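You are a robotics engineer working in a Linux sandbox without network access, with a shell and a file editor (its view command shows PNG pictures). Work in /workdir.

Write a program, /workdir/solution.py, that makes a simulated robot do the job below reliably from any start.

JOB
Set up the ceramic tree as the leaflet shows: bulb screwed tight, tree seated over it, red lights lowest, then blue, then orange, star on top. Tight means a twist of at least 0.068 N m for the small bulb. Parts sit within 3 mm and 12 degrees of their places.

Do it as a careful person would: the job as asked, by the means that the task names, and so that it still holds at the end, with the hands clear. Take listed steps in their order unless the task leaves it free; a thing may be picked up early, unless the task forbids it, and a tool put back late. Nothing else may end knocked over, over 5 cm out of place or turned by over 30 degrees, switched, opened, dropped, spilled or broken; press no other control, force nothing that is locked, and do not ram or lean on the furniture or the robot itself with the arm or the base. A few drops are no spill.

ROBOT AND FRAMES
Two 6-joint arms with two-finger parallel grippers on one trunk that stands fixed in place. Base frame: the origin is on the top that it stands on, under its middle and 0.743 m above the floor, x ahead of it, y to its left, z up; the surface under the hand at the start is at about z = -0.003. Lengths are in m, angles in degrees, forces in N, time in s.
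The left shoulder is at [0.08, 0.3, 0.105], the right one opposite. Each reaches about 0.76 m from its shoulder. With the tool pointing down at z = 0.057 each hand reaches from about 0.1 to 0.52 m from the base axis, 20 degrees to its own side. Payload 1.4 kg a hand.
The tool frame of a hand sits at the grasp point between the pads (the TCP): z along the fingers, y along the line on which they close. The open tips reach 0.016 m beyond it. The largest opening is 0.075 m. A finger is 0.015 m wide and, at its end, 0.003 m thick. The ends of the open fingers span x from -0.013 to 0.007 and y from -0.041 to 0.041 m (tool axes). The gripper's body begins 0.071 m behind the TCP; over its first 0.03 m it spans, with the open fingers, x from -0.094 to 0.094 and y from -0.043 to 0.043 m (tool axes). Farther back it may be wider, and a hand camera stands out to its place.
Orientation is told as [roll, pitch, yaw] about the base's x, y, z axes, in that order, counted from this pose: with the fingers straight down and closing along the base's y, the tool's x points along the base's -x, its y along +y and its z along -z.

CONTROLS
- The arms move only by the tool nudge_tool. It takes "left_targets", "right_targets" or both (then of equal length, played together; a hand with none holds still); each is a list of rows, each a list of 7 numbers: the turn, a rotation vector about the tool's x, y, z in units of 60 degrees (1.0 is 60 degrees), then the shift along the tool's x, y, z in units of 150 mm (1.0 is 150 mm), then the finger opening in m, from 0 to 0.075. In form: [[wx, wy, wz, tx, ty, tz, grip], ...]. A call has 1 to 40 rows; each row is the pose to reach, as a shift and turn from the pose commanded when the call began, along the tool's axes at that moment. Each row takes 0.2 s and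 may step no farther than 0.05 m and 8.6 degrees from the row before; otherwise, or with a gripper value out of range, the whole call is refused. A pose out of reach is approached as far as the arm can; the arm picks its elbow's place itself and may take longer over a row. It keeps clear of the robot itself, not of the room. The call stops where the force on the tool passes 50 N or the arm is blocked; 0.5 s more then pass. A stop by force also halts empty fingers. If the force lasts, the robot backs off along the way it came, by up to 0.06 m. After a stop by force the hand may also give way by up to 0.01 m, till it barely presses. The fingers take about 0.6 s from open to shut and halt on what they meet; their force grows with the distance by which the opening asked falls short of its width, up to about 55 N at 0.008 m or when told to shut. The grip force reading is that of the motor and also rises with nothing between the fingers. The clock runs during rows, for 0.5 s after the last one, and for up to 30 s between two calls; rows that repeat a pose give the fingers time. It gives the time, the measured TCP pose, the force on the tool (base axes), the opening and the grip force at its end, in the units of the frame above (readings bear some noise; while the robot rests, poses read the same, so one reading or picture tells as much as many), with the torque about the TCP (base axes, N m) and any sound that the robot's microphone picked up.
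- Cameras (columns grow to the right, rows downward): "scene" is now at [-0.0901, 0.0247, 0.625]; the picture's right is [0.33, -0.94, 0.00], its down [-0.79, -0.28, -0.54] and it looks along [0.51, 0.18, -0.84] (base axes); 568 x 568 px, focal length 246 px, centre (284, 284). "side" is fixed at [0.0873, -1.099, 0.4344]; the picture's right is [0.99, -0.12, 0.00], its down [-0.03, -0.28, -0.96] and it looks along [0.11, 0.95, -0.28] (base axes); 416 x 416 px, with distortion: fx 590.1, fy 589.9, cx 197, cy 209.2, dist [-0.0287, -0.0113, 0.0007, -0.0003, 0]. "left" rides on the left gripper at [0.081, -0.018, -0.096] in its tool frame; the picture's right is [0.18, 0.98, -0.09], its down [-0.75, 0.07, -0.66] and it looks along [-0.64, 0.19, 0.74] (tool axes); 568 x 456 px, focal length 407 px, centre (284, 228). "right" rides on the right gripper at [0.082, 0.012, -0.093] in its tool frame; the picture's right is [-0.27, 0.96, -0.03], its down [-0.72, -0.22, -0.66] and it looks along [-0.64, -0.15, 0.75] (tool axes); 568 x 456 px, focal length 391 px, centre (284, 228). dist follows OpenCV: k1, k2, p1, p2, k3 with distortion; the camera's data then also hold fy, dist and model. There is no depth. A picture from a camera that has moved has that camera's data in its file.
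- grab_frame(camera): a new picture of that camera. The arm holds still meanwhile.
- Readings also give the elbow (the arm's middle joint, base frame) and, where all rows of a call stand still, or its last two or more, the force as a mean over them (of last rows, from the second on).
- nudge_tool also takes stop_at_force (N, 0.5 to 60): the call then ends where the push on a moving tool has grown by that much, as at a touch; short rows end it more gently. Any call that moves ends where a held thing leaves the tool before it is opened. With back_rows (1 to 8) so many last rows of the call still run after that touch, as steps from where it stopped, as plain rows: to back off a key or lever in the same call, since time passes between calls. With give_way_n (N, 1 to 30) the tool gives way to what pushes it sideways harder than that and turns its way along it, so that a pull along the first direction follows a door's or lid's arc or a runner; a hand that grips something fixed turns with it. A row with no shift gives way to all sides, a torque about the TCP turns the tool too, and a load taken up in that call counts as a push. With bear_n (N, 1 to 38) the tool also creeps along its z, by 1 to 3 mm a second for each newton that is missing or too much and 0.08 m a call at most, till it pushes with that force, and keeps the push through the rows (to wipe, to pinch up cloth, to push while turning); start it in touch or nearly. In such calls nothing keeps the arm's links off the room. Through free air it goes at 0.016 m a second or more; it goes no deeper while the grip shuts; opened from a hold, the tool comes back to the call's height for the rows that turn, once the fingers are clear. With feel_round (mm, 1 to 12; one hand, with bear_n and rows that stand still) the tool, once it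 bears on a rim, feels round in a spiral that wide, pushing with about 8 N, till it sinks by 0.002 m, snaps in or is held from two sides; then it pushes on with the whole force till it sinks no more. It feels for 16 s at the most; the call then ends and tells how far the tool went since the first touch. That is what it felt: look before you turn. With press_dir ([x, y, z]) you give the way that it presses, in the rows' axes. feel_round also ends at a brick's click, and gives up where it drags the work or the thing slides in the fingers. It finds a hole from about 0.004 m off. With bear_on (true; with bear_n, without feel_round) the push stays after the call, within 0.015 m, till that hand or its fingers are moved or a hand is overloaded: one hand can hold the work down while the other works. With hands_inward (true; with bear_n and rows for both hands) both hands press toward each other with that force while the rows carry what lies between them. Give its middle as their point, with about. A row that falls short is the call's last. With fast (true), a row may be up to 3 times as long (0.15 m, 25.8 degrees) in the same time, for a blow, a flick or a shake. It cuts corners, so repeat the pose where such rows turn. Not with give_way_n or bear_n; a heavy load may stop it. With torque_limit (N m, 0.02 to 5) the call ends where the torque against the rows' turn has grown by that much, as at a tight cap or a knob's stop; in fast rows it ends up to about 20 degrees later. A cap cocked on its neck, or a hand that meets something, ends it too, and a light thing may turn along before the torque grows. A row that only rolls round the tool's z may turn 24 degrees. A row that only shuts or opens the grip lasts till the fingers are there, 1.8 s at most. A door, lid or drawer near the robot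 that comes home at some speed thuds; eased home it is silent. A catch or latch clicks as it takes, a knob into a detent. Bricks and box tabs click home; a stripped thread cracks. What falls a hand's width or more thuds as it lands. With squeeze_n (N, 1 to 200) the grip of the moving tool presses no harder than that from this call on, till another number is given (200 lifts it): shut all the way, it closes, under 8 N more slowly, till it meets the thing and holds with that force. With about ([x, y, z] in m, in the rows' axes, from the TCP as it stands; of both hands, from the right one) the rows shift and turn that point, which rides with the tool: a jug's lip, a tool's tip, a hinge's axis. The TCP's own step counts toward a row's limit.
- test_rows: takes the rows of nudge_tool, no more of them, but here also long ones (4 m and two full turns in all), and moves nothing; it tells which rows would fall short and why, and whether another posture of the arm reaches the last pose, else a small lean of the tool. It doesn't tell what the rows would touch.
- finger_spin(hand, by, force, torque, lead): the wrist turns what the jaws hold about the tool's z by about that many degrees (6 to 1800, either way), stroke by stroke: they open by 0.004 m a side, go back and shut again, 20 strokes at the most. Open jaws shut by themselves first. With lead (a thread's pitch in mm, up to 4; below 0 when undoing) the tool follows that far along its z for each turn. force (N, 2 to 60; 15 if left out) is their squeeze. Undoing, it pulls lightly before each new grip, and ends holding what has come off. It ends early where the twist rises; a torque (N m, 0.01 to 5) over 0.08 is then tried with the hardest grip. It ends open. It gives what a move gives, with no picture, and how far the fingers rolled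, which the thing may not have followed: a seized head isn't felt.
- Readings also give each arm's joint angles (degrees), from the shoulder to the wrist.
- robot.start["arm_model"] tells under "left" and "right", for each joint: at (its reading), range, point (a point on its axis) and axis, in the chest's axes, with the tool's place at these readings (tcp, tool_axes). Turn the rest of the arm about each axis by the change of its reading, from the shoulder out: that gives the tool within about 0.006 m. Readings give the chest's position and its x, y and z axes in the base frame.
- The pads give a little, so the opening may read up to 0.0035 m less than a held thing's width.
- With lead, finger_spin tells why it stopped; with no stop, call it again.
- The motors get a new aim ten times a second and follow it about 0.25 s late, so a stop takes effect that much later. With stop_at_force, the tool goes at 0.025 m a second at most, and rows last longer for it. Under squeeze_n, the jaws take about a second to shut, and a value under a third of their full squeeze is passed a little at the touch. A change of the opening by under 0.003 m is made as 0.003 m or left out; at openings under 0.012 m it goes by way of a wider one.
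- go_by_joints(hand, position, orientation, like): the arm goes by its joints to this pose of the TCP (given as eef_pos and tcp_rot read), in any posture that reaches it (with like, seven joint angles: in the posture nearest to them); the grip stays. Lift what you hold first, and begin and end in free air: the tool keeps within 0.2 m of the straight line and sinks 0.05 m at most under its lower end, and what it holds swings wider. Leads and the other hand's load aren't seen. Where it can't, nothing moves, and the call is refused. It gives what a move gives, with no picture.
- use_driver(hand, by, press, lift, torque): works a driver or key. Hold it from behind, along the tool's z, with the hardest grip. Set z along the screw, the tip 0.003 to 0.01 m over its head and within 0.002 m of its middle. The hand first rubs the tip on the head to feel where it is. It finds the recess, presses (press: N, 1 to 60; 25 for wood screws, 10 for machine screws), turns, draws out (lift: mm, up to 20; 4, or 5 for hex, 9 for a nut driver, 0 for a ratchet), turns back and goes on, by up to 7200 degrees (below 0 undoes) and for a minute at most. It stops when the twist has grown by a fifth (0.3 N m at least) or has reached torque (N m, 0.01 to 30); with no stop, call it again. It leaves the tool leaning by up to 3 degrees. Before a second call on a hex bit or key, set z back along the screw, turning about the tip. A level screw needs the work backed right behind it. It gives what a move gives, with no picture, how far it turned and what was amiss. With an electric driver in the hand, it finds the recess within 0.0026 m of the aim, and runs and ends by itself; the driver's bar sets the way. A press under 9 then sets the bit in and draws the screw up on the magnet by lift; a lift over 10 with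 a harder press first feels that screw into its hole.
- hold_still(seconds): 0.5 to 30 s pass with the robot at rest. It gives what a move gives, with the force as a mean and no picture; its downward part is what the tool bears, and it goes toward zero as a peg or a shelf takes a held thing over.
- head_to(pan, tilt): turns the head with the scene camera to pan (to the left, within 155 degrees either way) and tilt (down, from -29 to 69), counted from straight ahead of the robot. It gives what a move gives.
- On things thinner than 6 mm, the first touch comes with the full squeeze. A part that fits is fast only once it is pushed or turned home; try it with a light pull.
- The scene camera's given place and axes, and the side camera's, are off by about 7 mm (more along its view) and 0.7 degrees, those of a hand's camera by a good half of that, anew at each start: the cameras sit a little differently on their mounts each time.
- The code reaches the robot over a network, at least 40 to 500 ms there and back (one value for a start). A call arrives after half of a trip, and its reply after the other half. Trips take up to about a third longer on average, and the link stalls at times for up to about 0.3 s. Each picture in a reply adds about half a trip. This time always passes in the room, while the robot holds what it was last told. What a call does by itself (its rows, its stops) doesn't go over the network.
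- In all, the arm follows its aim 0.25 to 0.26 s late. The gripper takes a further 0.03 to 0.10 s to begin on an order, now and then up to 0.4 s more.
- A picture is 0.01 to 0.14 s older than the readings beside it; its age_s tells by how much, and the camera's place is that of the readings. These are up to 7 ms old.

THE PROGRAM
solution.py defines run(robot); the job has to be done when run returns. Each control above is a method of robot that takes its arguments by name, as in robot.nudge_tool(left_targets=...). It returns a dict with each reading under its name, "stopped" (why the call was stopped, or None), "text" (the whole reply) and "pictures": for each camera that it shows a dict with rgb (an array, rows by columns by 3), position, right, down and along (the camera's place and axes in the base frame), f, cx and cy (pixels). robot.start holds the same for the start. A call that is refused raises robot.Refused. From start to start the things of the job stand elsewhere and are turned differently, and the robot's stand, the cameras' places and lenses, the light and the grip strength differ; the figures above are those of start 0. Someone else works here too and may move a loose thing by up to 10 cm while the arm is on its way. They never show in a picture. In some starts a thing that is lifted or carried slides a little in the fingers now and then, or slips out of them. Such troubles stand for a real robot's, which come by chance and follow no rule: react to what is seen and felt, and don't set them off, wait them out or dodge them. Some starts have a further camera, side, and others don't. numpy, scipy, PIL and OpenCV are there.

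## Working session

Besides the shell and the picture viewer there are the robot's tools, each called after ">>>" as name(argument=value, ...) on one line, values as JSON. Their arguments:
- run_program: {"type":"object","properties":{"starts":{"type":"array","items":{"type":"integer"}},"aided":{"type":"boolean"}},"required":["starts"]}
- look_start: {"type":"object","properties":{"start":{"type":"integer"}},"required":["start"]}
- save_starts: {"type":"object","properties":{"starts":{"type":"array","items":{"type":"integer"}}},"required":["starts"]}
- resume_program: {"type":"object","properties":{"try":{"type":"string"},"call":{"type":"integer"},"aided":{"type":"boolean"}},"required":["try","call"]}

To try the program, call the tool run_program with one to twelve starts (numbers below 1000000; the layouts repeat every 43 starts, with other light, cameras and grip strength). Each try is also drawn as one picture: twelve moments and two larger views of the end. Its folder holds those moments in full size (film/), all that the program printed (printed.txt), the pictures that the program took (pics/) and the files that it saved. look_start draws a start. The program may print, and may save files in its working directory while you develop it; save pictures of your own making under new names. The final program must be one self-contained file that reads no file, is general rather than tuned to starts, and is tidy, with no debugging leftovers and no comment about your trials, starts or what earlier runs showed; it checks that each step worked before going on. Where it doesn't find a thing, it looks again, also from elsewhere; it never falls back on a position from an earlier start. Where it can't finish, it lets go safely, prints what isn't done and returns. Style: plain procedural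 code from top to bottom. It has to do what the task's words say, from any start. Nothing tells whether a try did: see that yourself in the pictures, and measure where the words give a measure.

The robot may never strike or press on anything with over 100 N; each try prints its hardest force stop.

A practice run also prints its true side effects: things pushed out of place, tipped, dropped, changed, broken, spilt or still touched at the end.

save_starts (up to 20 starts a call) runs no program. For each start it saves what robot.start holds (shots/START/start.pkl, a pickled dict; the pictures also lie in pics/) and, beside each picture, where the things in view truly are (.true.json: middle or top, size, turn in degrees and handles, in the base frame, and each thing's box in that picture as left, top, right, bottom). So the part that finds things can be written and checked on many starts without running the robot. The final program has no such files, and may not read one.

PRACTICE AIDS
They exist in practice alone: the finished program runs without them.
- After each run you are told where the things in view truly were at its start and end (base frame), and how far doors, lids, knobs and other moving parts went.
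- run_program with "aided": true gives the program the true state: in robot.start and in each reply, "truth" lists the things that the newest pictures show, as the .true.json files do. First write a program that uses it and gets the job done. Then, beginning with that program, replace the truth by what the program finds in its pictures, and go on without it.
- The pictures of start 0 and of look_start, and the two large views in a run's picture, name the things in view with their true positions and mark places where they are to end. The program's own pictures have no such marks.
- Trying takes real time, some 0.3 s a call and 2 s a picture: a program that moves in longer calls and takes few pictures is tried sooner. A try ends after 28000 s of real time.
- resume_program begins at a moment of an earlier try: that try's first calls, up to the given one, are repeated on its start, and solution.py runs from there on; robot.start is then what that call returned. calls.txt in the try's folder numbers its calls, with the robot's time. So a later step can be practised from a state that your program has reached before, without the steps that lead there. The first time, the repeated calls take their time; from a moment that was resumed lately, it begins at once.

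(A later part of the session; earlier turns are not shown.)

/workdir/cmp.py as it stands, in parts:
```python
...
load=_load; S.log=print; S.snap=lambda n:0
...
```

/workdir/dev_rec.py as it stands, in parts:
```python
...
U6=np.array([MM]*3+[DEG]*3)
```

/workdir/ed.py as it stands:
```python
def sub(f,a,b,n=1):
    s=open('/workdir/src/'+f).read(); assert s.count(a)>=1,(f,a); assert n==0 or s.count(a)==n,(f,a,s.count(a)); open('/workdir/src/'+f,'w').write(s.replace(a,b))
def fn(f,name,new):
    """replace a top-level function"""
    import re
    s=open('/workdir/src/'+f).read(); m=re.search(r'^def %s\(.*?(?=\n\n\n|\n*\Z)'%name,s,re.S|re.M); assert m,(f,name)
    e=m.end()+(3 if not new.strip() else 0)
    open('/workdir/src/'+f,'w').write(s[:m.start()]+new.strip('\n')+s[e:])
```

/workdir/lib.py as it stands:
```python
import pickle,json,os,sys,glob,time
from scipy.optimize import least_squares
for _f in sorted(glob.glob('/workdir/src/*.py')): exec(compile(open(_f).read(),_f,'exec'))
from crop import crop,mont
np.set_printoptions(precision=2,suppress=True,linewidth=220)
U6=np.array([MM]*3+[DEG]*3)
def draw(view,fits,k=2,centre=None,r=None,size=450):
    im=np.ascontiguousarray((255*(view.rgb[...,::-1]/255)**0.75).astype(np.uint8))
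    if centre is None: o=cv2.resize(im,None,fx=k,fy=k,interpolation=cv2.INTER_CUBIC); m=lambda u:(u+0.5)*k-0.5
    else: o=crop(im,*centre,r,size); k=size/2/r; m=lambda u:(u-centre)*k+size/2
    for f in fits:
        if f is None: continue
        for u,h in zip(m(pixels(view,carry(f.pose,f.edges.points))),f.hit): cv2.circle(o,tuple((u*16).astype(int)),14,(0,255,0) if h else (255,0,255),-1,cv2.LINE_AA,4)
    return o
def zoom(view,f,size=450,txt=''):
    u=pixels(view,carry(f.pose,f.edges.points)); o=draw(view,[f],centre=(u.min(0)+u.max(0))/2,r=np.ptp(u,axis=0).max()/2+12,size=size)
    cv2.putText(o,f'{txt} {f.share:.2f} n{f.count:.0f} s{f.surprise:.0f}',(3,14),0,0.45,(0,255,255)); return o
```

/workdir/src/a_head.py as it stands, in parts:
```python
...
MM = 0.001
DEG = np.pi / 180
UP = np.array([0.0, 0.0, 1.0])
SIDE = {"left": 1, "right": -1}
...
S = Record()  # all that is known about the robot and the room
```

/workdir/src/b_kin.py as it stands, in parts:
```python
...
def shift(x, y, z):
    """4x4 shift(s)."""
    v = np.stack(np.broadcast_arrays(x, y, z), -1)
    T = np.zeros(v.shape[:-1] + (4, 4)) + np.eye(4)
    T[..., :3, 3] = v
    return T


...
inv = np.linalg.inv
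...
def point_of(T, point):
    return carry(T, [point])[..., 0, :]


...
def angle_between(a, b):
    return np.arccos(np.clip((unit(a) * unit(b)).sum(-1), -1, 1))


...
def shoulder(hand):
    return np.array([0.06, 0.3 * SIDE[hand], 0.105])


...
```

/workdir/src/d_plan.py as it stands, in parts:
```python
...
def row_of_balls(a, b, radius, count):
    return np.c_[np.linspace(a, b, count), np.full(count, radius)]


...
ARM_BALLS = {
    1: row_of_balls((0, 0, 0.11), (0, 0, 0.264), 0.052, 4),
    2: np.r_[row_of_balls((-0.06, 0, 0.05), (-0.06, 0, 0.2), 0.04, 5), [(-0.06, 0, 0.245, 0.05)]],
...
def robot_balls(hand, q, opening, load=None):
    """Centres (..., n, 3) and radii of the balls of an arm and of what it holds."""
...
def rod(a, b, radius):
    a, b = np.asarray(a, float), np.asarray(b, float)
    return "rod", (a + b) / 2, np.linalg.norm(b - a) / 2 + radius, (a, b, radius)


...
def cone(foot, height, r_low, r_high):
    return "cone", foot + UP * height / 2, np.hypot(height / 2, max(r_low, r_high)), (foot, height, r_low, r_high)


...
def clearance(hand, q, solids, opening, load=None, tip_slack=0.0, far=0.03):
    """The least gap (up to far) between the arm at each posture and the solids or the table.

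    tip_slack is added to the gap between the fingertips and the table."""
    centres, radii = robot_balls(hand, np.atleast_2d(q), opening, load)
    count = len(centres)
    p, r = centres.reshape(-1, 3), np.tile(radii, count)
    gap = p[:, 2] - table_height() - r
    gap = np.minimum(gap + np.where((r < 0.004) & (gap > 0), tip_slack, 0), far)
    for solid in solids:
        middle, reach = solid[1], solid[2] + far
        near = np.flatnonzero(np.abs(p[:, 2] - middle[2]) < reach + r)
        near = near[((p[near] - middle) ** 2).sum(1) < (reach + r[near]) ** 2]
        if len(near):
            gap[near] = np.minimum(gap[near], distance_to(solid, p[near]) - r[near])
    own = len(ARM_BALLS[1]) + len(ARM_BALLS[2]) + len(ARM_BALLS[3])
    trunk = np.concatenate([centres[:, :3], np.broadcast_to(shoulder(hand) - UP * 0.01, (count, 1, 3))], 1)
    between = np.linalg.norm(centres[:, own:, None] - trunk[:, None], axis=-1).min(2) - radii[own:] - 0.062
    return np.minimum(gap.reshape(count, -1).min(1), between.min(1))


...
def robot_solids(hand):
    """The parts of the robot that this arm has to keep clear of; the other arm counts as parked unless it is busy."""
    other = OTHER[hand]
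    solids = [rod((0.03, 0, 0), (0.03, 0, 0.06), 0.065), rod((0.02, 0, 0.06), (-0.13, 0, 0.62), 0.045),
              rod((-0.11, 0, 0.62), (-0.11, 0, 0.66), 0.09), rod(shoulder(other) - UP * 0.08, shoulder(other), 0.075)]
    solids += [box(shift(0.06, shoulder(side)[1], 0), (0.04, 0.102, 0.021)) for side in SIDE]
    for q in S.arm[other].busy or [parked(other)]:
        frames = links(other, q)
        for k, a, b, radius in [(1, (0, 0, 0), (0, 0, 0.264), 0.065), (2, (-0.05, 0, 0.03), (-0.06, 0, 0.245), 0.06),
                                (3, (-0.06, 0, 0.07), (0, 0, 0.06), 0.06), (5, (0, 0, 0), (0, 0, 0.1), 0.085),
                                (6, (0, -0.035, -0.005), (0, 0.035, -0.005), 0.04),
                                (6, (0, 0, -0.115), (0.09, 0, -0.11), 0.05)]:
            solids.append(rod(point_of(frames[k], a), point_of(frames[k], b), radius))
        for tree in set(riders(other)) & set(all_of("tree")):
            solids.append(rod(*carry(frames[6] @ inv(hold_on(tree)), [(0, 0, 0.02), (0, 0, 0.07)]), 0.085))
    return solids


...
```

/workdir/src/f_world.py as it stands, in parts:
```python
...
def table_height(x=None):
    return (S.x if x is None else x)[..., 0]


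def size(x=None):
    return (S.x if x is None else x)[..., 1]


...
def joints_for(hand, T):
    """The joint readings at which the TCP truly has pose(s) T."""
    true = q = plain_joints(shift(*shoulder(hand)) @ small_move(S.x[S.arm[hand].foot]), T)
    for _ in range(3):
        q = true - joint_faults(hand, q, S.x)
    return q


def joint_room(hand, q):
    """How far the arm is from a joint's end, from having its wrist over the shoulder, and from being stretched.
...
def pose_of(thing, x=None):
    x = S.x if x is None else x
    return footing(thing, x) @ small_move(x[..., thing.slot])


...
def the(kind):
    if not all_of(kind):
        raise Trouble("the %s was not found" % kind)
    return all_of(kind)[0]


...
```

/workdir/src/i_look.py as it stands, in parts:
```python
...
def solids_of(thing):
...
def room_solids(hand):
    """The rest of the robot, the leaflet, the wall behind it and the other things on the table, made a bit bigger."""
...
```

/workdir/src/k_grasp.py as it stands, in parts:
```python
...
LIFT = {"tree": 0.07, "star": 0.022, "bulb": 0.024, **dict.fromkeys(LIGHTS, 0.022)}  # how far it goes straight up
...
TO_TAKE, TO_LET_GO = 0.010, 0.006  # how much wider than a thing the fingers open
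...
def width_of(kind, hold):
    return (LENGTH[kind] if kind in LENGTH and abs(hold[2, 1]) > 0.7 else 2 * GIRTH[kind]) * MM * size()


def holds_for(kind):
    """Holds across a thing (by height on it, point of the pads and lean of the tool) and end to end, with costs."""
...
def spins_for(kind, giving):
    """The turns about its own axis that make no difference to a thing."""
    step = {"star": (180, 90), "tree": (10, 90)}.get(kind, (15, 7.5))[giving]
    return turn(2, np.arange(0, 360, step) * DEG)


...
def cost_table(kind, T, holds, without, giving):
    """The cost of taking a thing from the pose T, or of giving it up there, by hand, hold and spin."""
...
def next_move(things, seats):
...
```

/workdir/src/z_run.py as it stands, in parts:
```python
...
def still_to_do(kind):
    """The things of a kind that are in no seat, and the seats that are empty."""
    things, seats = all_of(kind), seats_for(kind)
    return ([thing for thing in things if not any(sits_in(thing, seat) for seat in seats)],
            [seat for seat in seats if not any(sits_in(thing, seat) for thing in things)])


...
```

View /workdir/view/a.png

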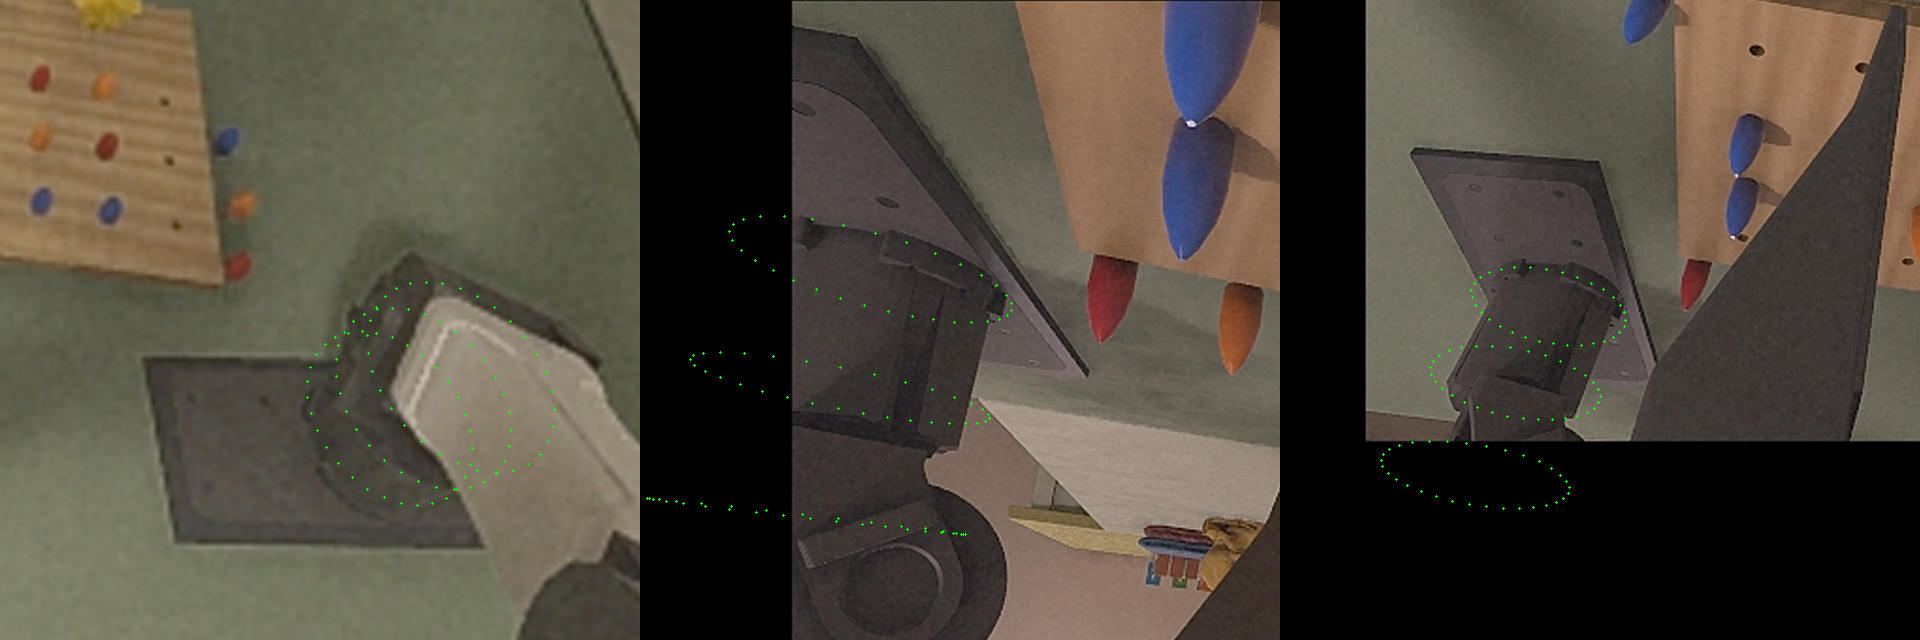

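```bash
cd /workdir && python - <<'EOF'
from ed import *
sub('d_plan.py','''    trunk = np.concatenate([centres[:, :3], np.broadcast_to(shoulder(hand) - UP * 0.01, (count, 1, 3))], 1)
    between = np.linalg.norm(centres[:, own:, None] - trunk[:, None], axis=-1).min(2) - radii[own:] - 0.062
''','''    trunk = np.concatenate([centres[:, :5], np.broadcast_to(shoulder(hand) - UP * 0.065, (count, 1, 3))], 1)
    between = np.linalg.norm(centres[:, own:, None] - trunk[:, None], axis=-1).min(2) - radii[own:] - 0.052
''')
sub('d_plan.py','1: row_of_balls((0, 0, 0.11), (0, 0, 0.264), 0.052, 4),','1: row_of_balls((0, 0, 0), (0, 0, 0.264), 0.052, 6),')
sub('d_plan.py','rod(shoulder(other) - UP * 0.08, shoulder(other), 0.075)]','cone(shoulder(other) * (1, 1, 0), 0.1, 0.046, 0.05)]')
EOF
python why.py 016_start4; python - <<'EOF'
from cmp import *
load(sorted(glob.glob('runs/016_start4/snap*'))[-1])
t=still_to_do('red')[0][0]
print(S.x[S.arm['right'].foot]/U6, pose_of(t)[:3,3],table_height())
holds,hc=holds_for('red'); C=cost_table('red',pose_of(t),holds,[t],False)
for h in (0,1):
    idx=np.argwhere(np.isfinite(C[h])); print(h,len(idx))
    for i,j in sorted(idx,key=lambda a:C[h][tuple(a)])[:6]:
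        T=pose_of(t)@spins_for('red',False)[j]@holds[i]; print('  ',i//27,(i%27)*10-130,j*15,C[h,i,j].round(2),joints_for(list(SIDE)[h],T)/DEG)
t0=time.time(); m=next_move(*still_to_do('red')); print(m.cost,m.hand,m.to.name,time.time()-t0)
EOF
```

```text
016_start4 leaflet [ 0.43  0.01 -0.  ] -4.471277604151626
red [ 0.14 -0.25 -0.01]
   left reach 71 things ok 3 best 2.0 room ok 3 both 0 best min -8.8 best things with room ok -20.2
     blockers [(3, 'cone', 2), (6, 'rod', 3)] 16 [[0.23, 0.51, -0.01]]
   right reach 220 things ok 0 best -2.2 room ok 12 both 0 best min -2.2 best things with room ok -2.2
('red', 0) [0.35 0.04 0.03]
   left reach 325 things ok 11 best 3.8 room ok 256 both 8 best min 3.8 best things with room ok 3.8
     blockers [(13, 'box', 3)] 16 [[0.23, 0.51, -0.01]]
   right reach 265 things ok 31 best 3.8 room ok 190 both 19 best min 3.8 best things with room ok 3.8
     blockers [(13, 'box', 12), (14, 'box', 5)] 16 [[0.23, 0.51, -0.01]]
[-8.75 -0.78  0.62  0.14 -0.94 -0.17] [ 0.14 -0.25 -0.01] -0.004821749643887608
0 0
1 0Traceback (most recent call last):
  File "<stdin>", line 10, in <module>
  File "/workdir/src/k_grasp.py", line 149, in next_move
    raise Trouble("no way was found to take the %s to its place" % things[0].kind)
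lib.Trouble: no way was found to take the red to its place
```

```bash
cd /workdir && cat > why2.py <<'EOF'
from cmp import *
import collections
load(sorted(glob.glob(f'runs/{sys.argv[1]}/snap*'))[-1]); kind=sys.argv[2]
t=still_to_do(kind)[0][0]
print('tilt',angle_between(pose_of(t)[:3,2],UP)/DEG,'foot',pose_of(t)[:3,3]/MM,'in board',point_of(inv(pose_of(the('board'))),pose_of(t)[:3,3])/MM/size())
holds,hc=holds_for(kind); tools=(pose_of(t)@spins_for(kind,False)@holds[:,None]); op=width_of(kind,holds[0])+TO_TAKE
for h in SIDE:
    q=joints_for(h,shift(0,0,np.array([0,.5,1])*LIFT[kind])[:,None]@tools.reshape(-1,4,4)); ok=np.flatnonzero(joint_room(h,q).min(0)>2.5*DEG)
    rows=[]
    g0=clearance(h,q[0,ok],[],op,tip_slack=.007)/MM
    c,r=robot_balls(h,q[0,ok],op); tab=((c[...,2]-table_height()-r).min(1))/MM
    gt={x.kind+str(x.number):clearance(h,q[0,ok],solids_of(x),op,tip_slack=.007)/MM for x in S.things if x is not t}
    gr=clearance(h,q[1,ok],room_solids(h),op,tip_slack=.007)/MM
    G=np.min(list(gt.values())+[gr],0)
    for k in np.argsort(-G)[:12]:
        i,j=divmod(ok[k],24); print(h,'spot',i//27,'lean',(i%27)*10-130,'spin',j*15,'self/table %.1f table %.1f room %.1f'%(g0[k],tab[k],gr[k]),{n:round(float(g[k]),1) for n,g in gt.items() if g[k]<g0[k]-.01 and g[k]<5},(q[0,ok[k]]/DEG).round())
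EOF
python why2.py 016_start4 red
```

```text
tilt 0.273845735967328 foot [ 141.35 -248.94   -5.88] in board [ 96.13 -84.32  -1.18]
left spot 1 lean -50 spin 270 self/table -5.9 table -5.9 room -3.0 {} [-80.  33.  95.  -0.   7.   6.]
left spot 1 lean -50 spin 285 self/table -6.1 table -6.1 room -6.6 {} [-83.  33.  95.  -0.  -7.  -6.]
left spot 3 lean -50 spin 270 self/table -6.6 table -6.6 room -3.5 {} [-80.  33.  95.  -0.   7.   6.]
left spot 3 lean -50 spin 285 self/table -6.8 table -6.8 room -7.0 {} [-83.  33.  95.  -0.  -7.  -6.]
left spot 0 lean -50 spin 270 self/table -8.8 table -8.8 room -4.6 {} [-80.  34.  95.  -0.   7.   6.]
left spot 0 lean -50 spin 285 self/table -9.0 table -9.0 room -7.9 {} [-83.  34.  95.  -1.  -7.  -6.]
left spot 2 lean -50 spin 270 self/table -9.7 table -9.7 room -2.5 {} [-80.  33.  96.  -1.   7.   6.]
left spot 2 lean -50 spin 285 self/table -9.9 table -9.9 room -6.5 {} [-83.  33.  96.  -1.  -7.  -6.]
left spot 2 lean -40 spin 240 self/table 16.1 table 10.8 room -10.3 {'board2': -2.4, 'blue9': 0.8, 'orange18': 4.0} [-76.  45.  68.  34.  26.  36.]
left spot 1 lean -40 spin 240 self/table 19.5 table 14.2 room -11.5 {'board2': 0.4, 'blue9': 0.3, 'orange18': 4.7} [-76.  45.  67.  35.  26.  36.]
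left spot 1 lean -50 spin 300 self/table -6.3 table -6.3 room -11.8 {} [-87.  35.  91.   5. -21. -18.]
left spot 3 lean -50 spin 300 self/table -7.0 table -7.0 room -12.1 {} [-86.  35.  91.   5. -21. -18.]
right spot 1 lean 10 spin 345 self/table 9.5 table 15.8 room 9.1 {'board2': 1.2} [ 11. -16. 144.  63.  -5.  24.]
right spot 1 lean 20 spin 330 self/table 11.7 table 15.4 room 10.8 {'board2': 0.8, 'orange41': 1.0} [  0.  -8. 142.  65. -10.  27.]
right spot 1 lean 20 spin 345 self/table 10.8 table 15.4 room 12.1 {'board2': 0.8} [  8.  -5. 139.  65.  -8.  20.]
right spot 1 lean 30 spin 345 self/table 12.3 table 15.1 room 14.4 {'board2': 0.5, 'blue39': 0.6, 'orange41': 3.2} [  5.   7. 135.  69. -10.  16.]
right spot 1 lean 10 spin 330 self/table 0.1 table 15.8 room -0.3 {} [  5. -19. 146.  63.  -6.  33.]
right spot 2 lean 10 spin 345 self/table 8.0 table 14.2 room 7.5 {'board2': -0.4} [ 12. -16. 144.  62.  -5.  25.]
right spot 2 lean 20 spin 330 self/table 10.7 table 14.1 room 9.6 {'board2': -0.5, 'orange41': 1.1} [  1.  -8. 143.  64. -10.  27.]
right spot 2 lean 20 spin 345 self/table 10.6 table 14.1 room 11.8 {'board2': -0.5} [  8.  -5. 140.  65.  -8.  20.]
right spot 2 lean 30 spin 345 self/table 11.8 table 14.1 room 13.8 {'board2': -0.5, 'blue39': -0.5, 'orange41': 3.4} [  5.   7. 135.  68. -10.  16.]
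right spot 3 lean 10 spin 330 self/table 2.1 table 13.5 room 1.3 {'board2': -1.1} [  5. -18. 146.  62.  -6.  33.]
right spot 3 lean 10 spin 345 self/table 11.7 table 13.5 room 11.0 {'board2': -1.1} [ 11. -15. 144.  62.  -5.  24.]
right spot 2 lean 10 spin 330 self/table -1.0 table 14.2 room -1.7 {} [  6. -19. 146.  63.  -6.  34.]
```

```bash
cd /workdir && for d in runs/*; do n=$(ls $d/snap* 2>/dev/null | wc -l); [ $n -gt 0 ] && echo -n "$(basename $d):$n "; done; echo; du -sh runs; df -h /workdir | tail -1
```

```text
010_start0:1 010_start12:1 010_start13:1 010_start26:1 011_start0:2 014_start13:8 014_start4:9 015_start13:1 015_start2:1 015_start26:1 015_start4:1 016_start13:8 016_start2:20 016_start26:21 016_start4:7 
2.4G	runs
/dev/vda        252G  5.3G   76G   7% /
```

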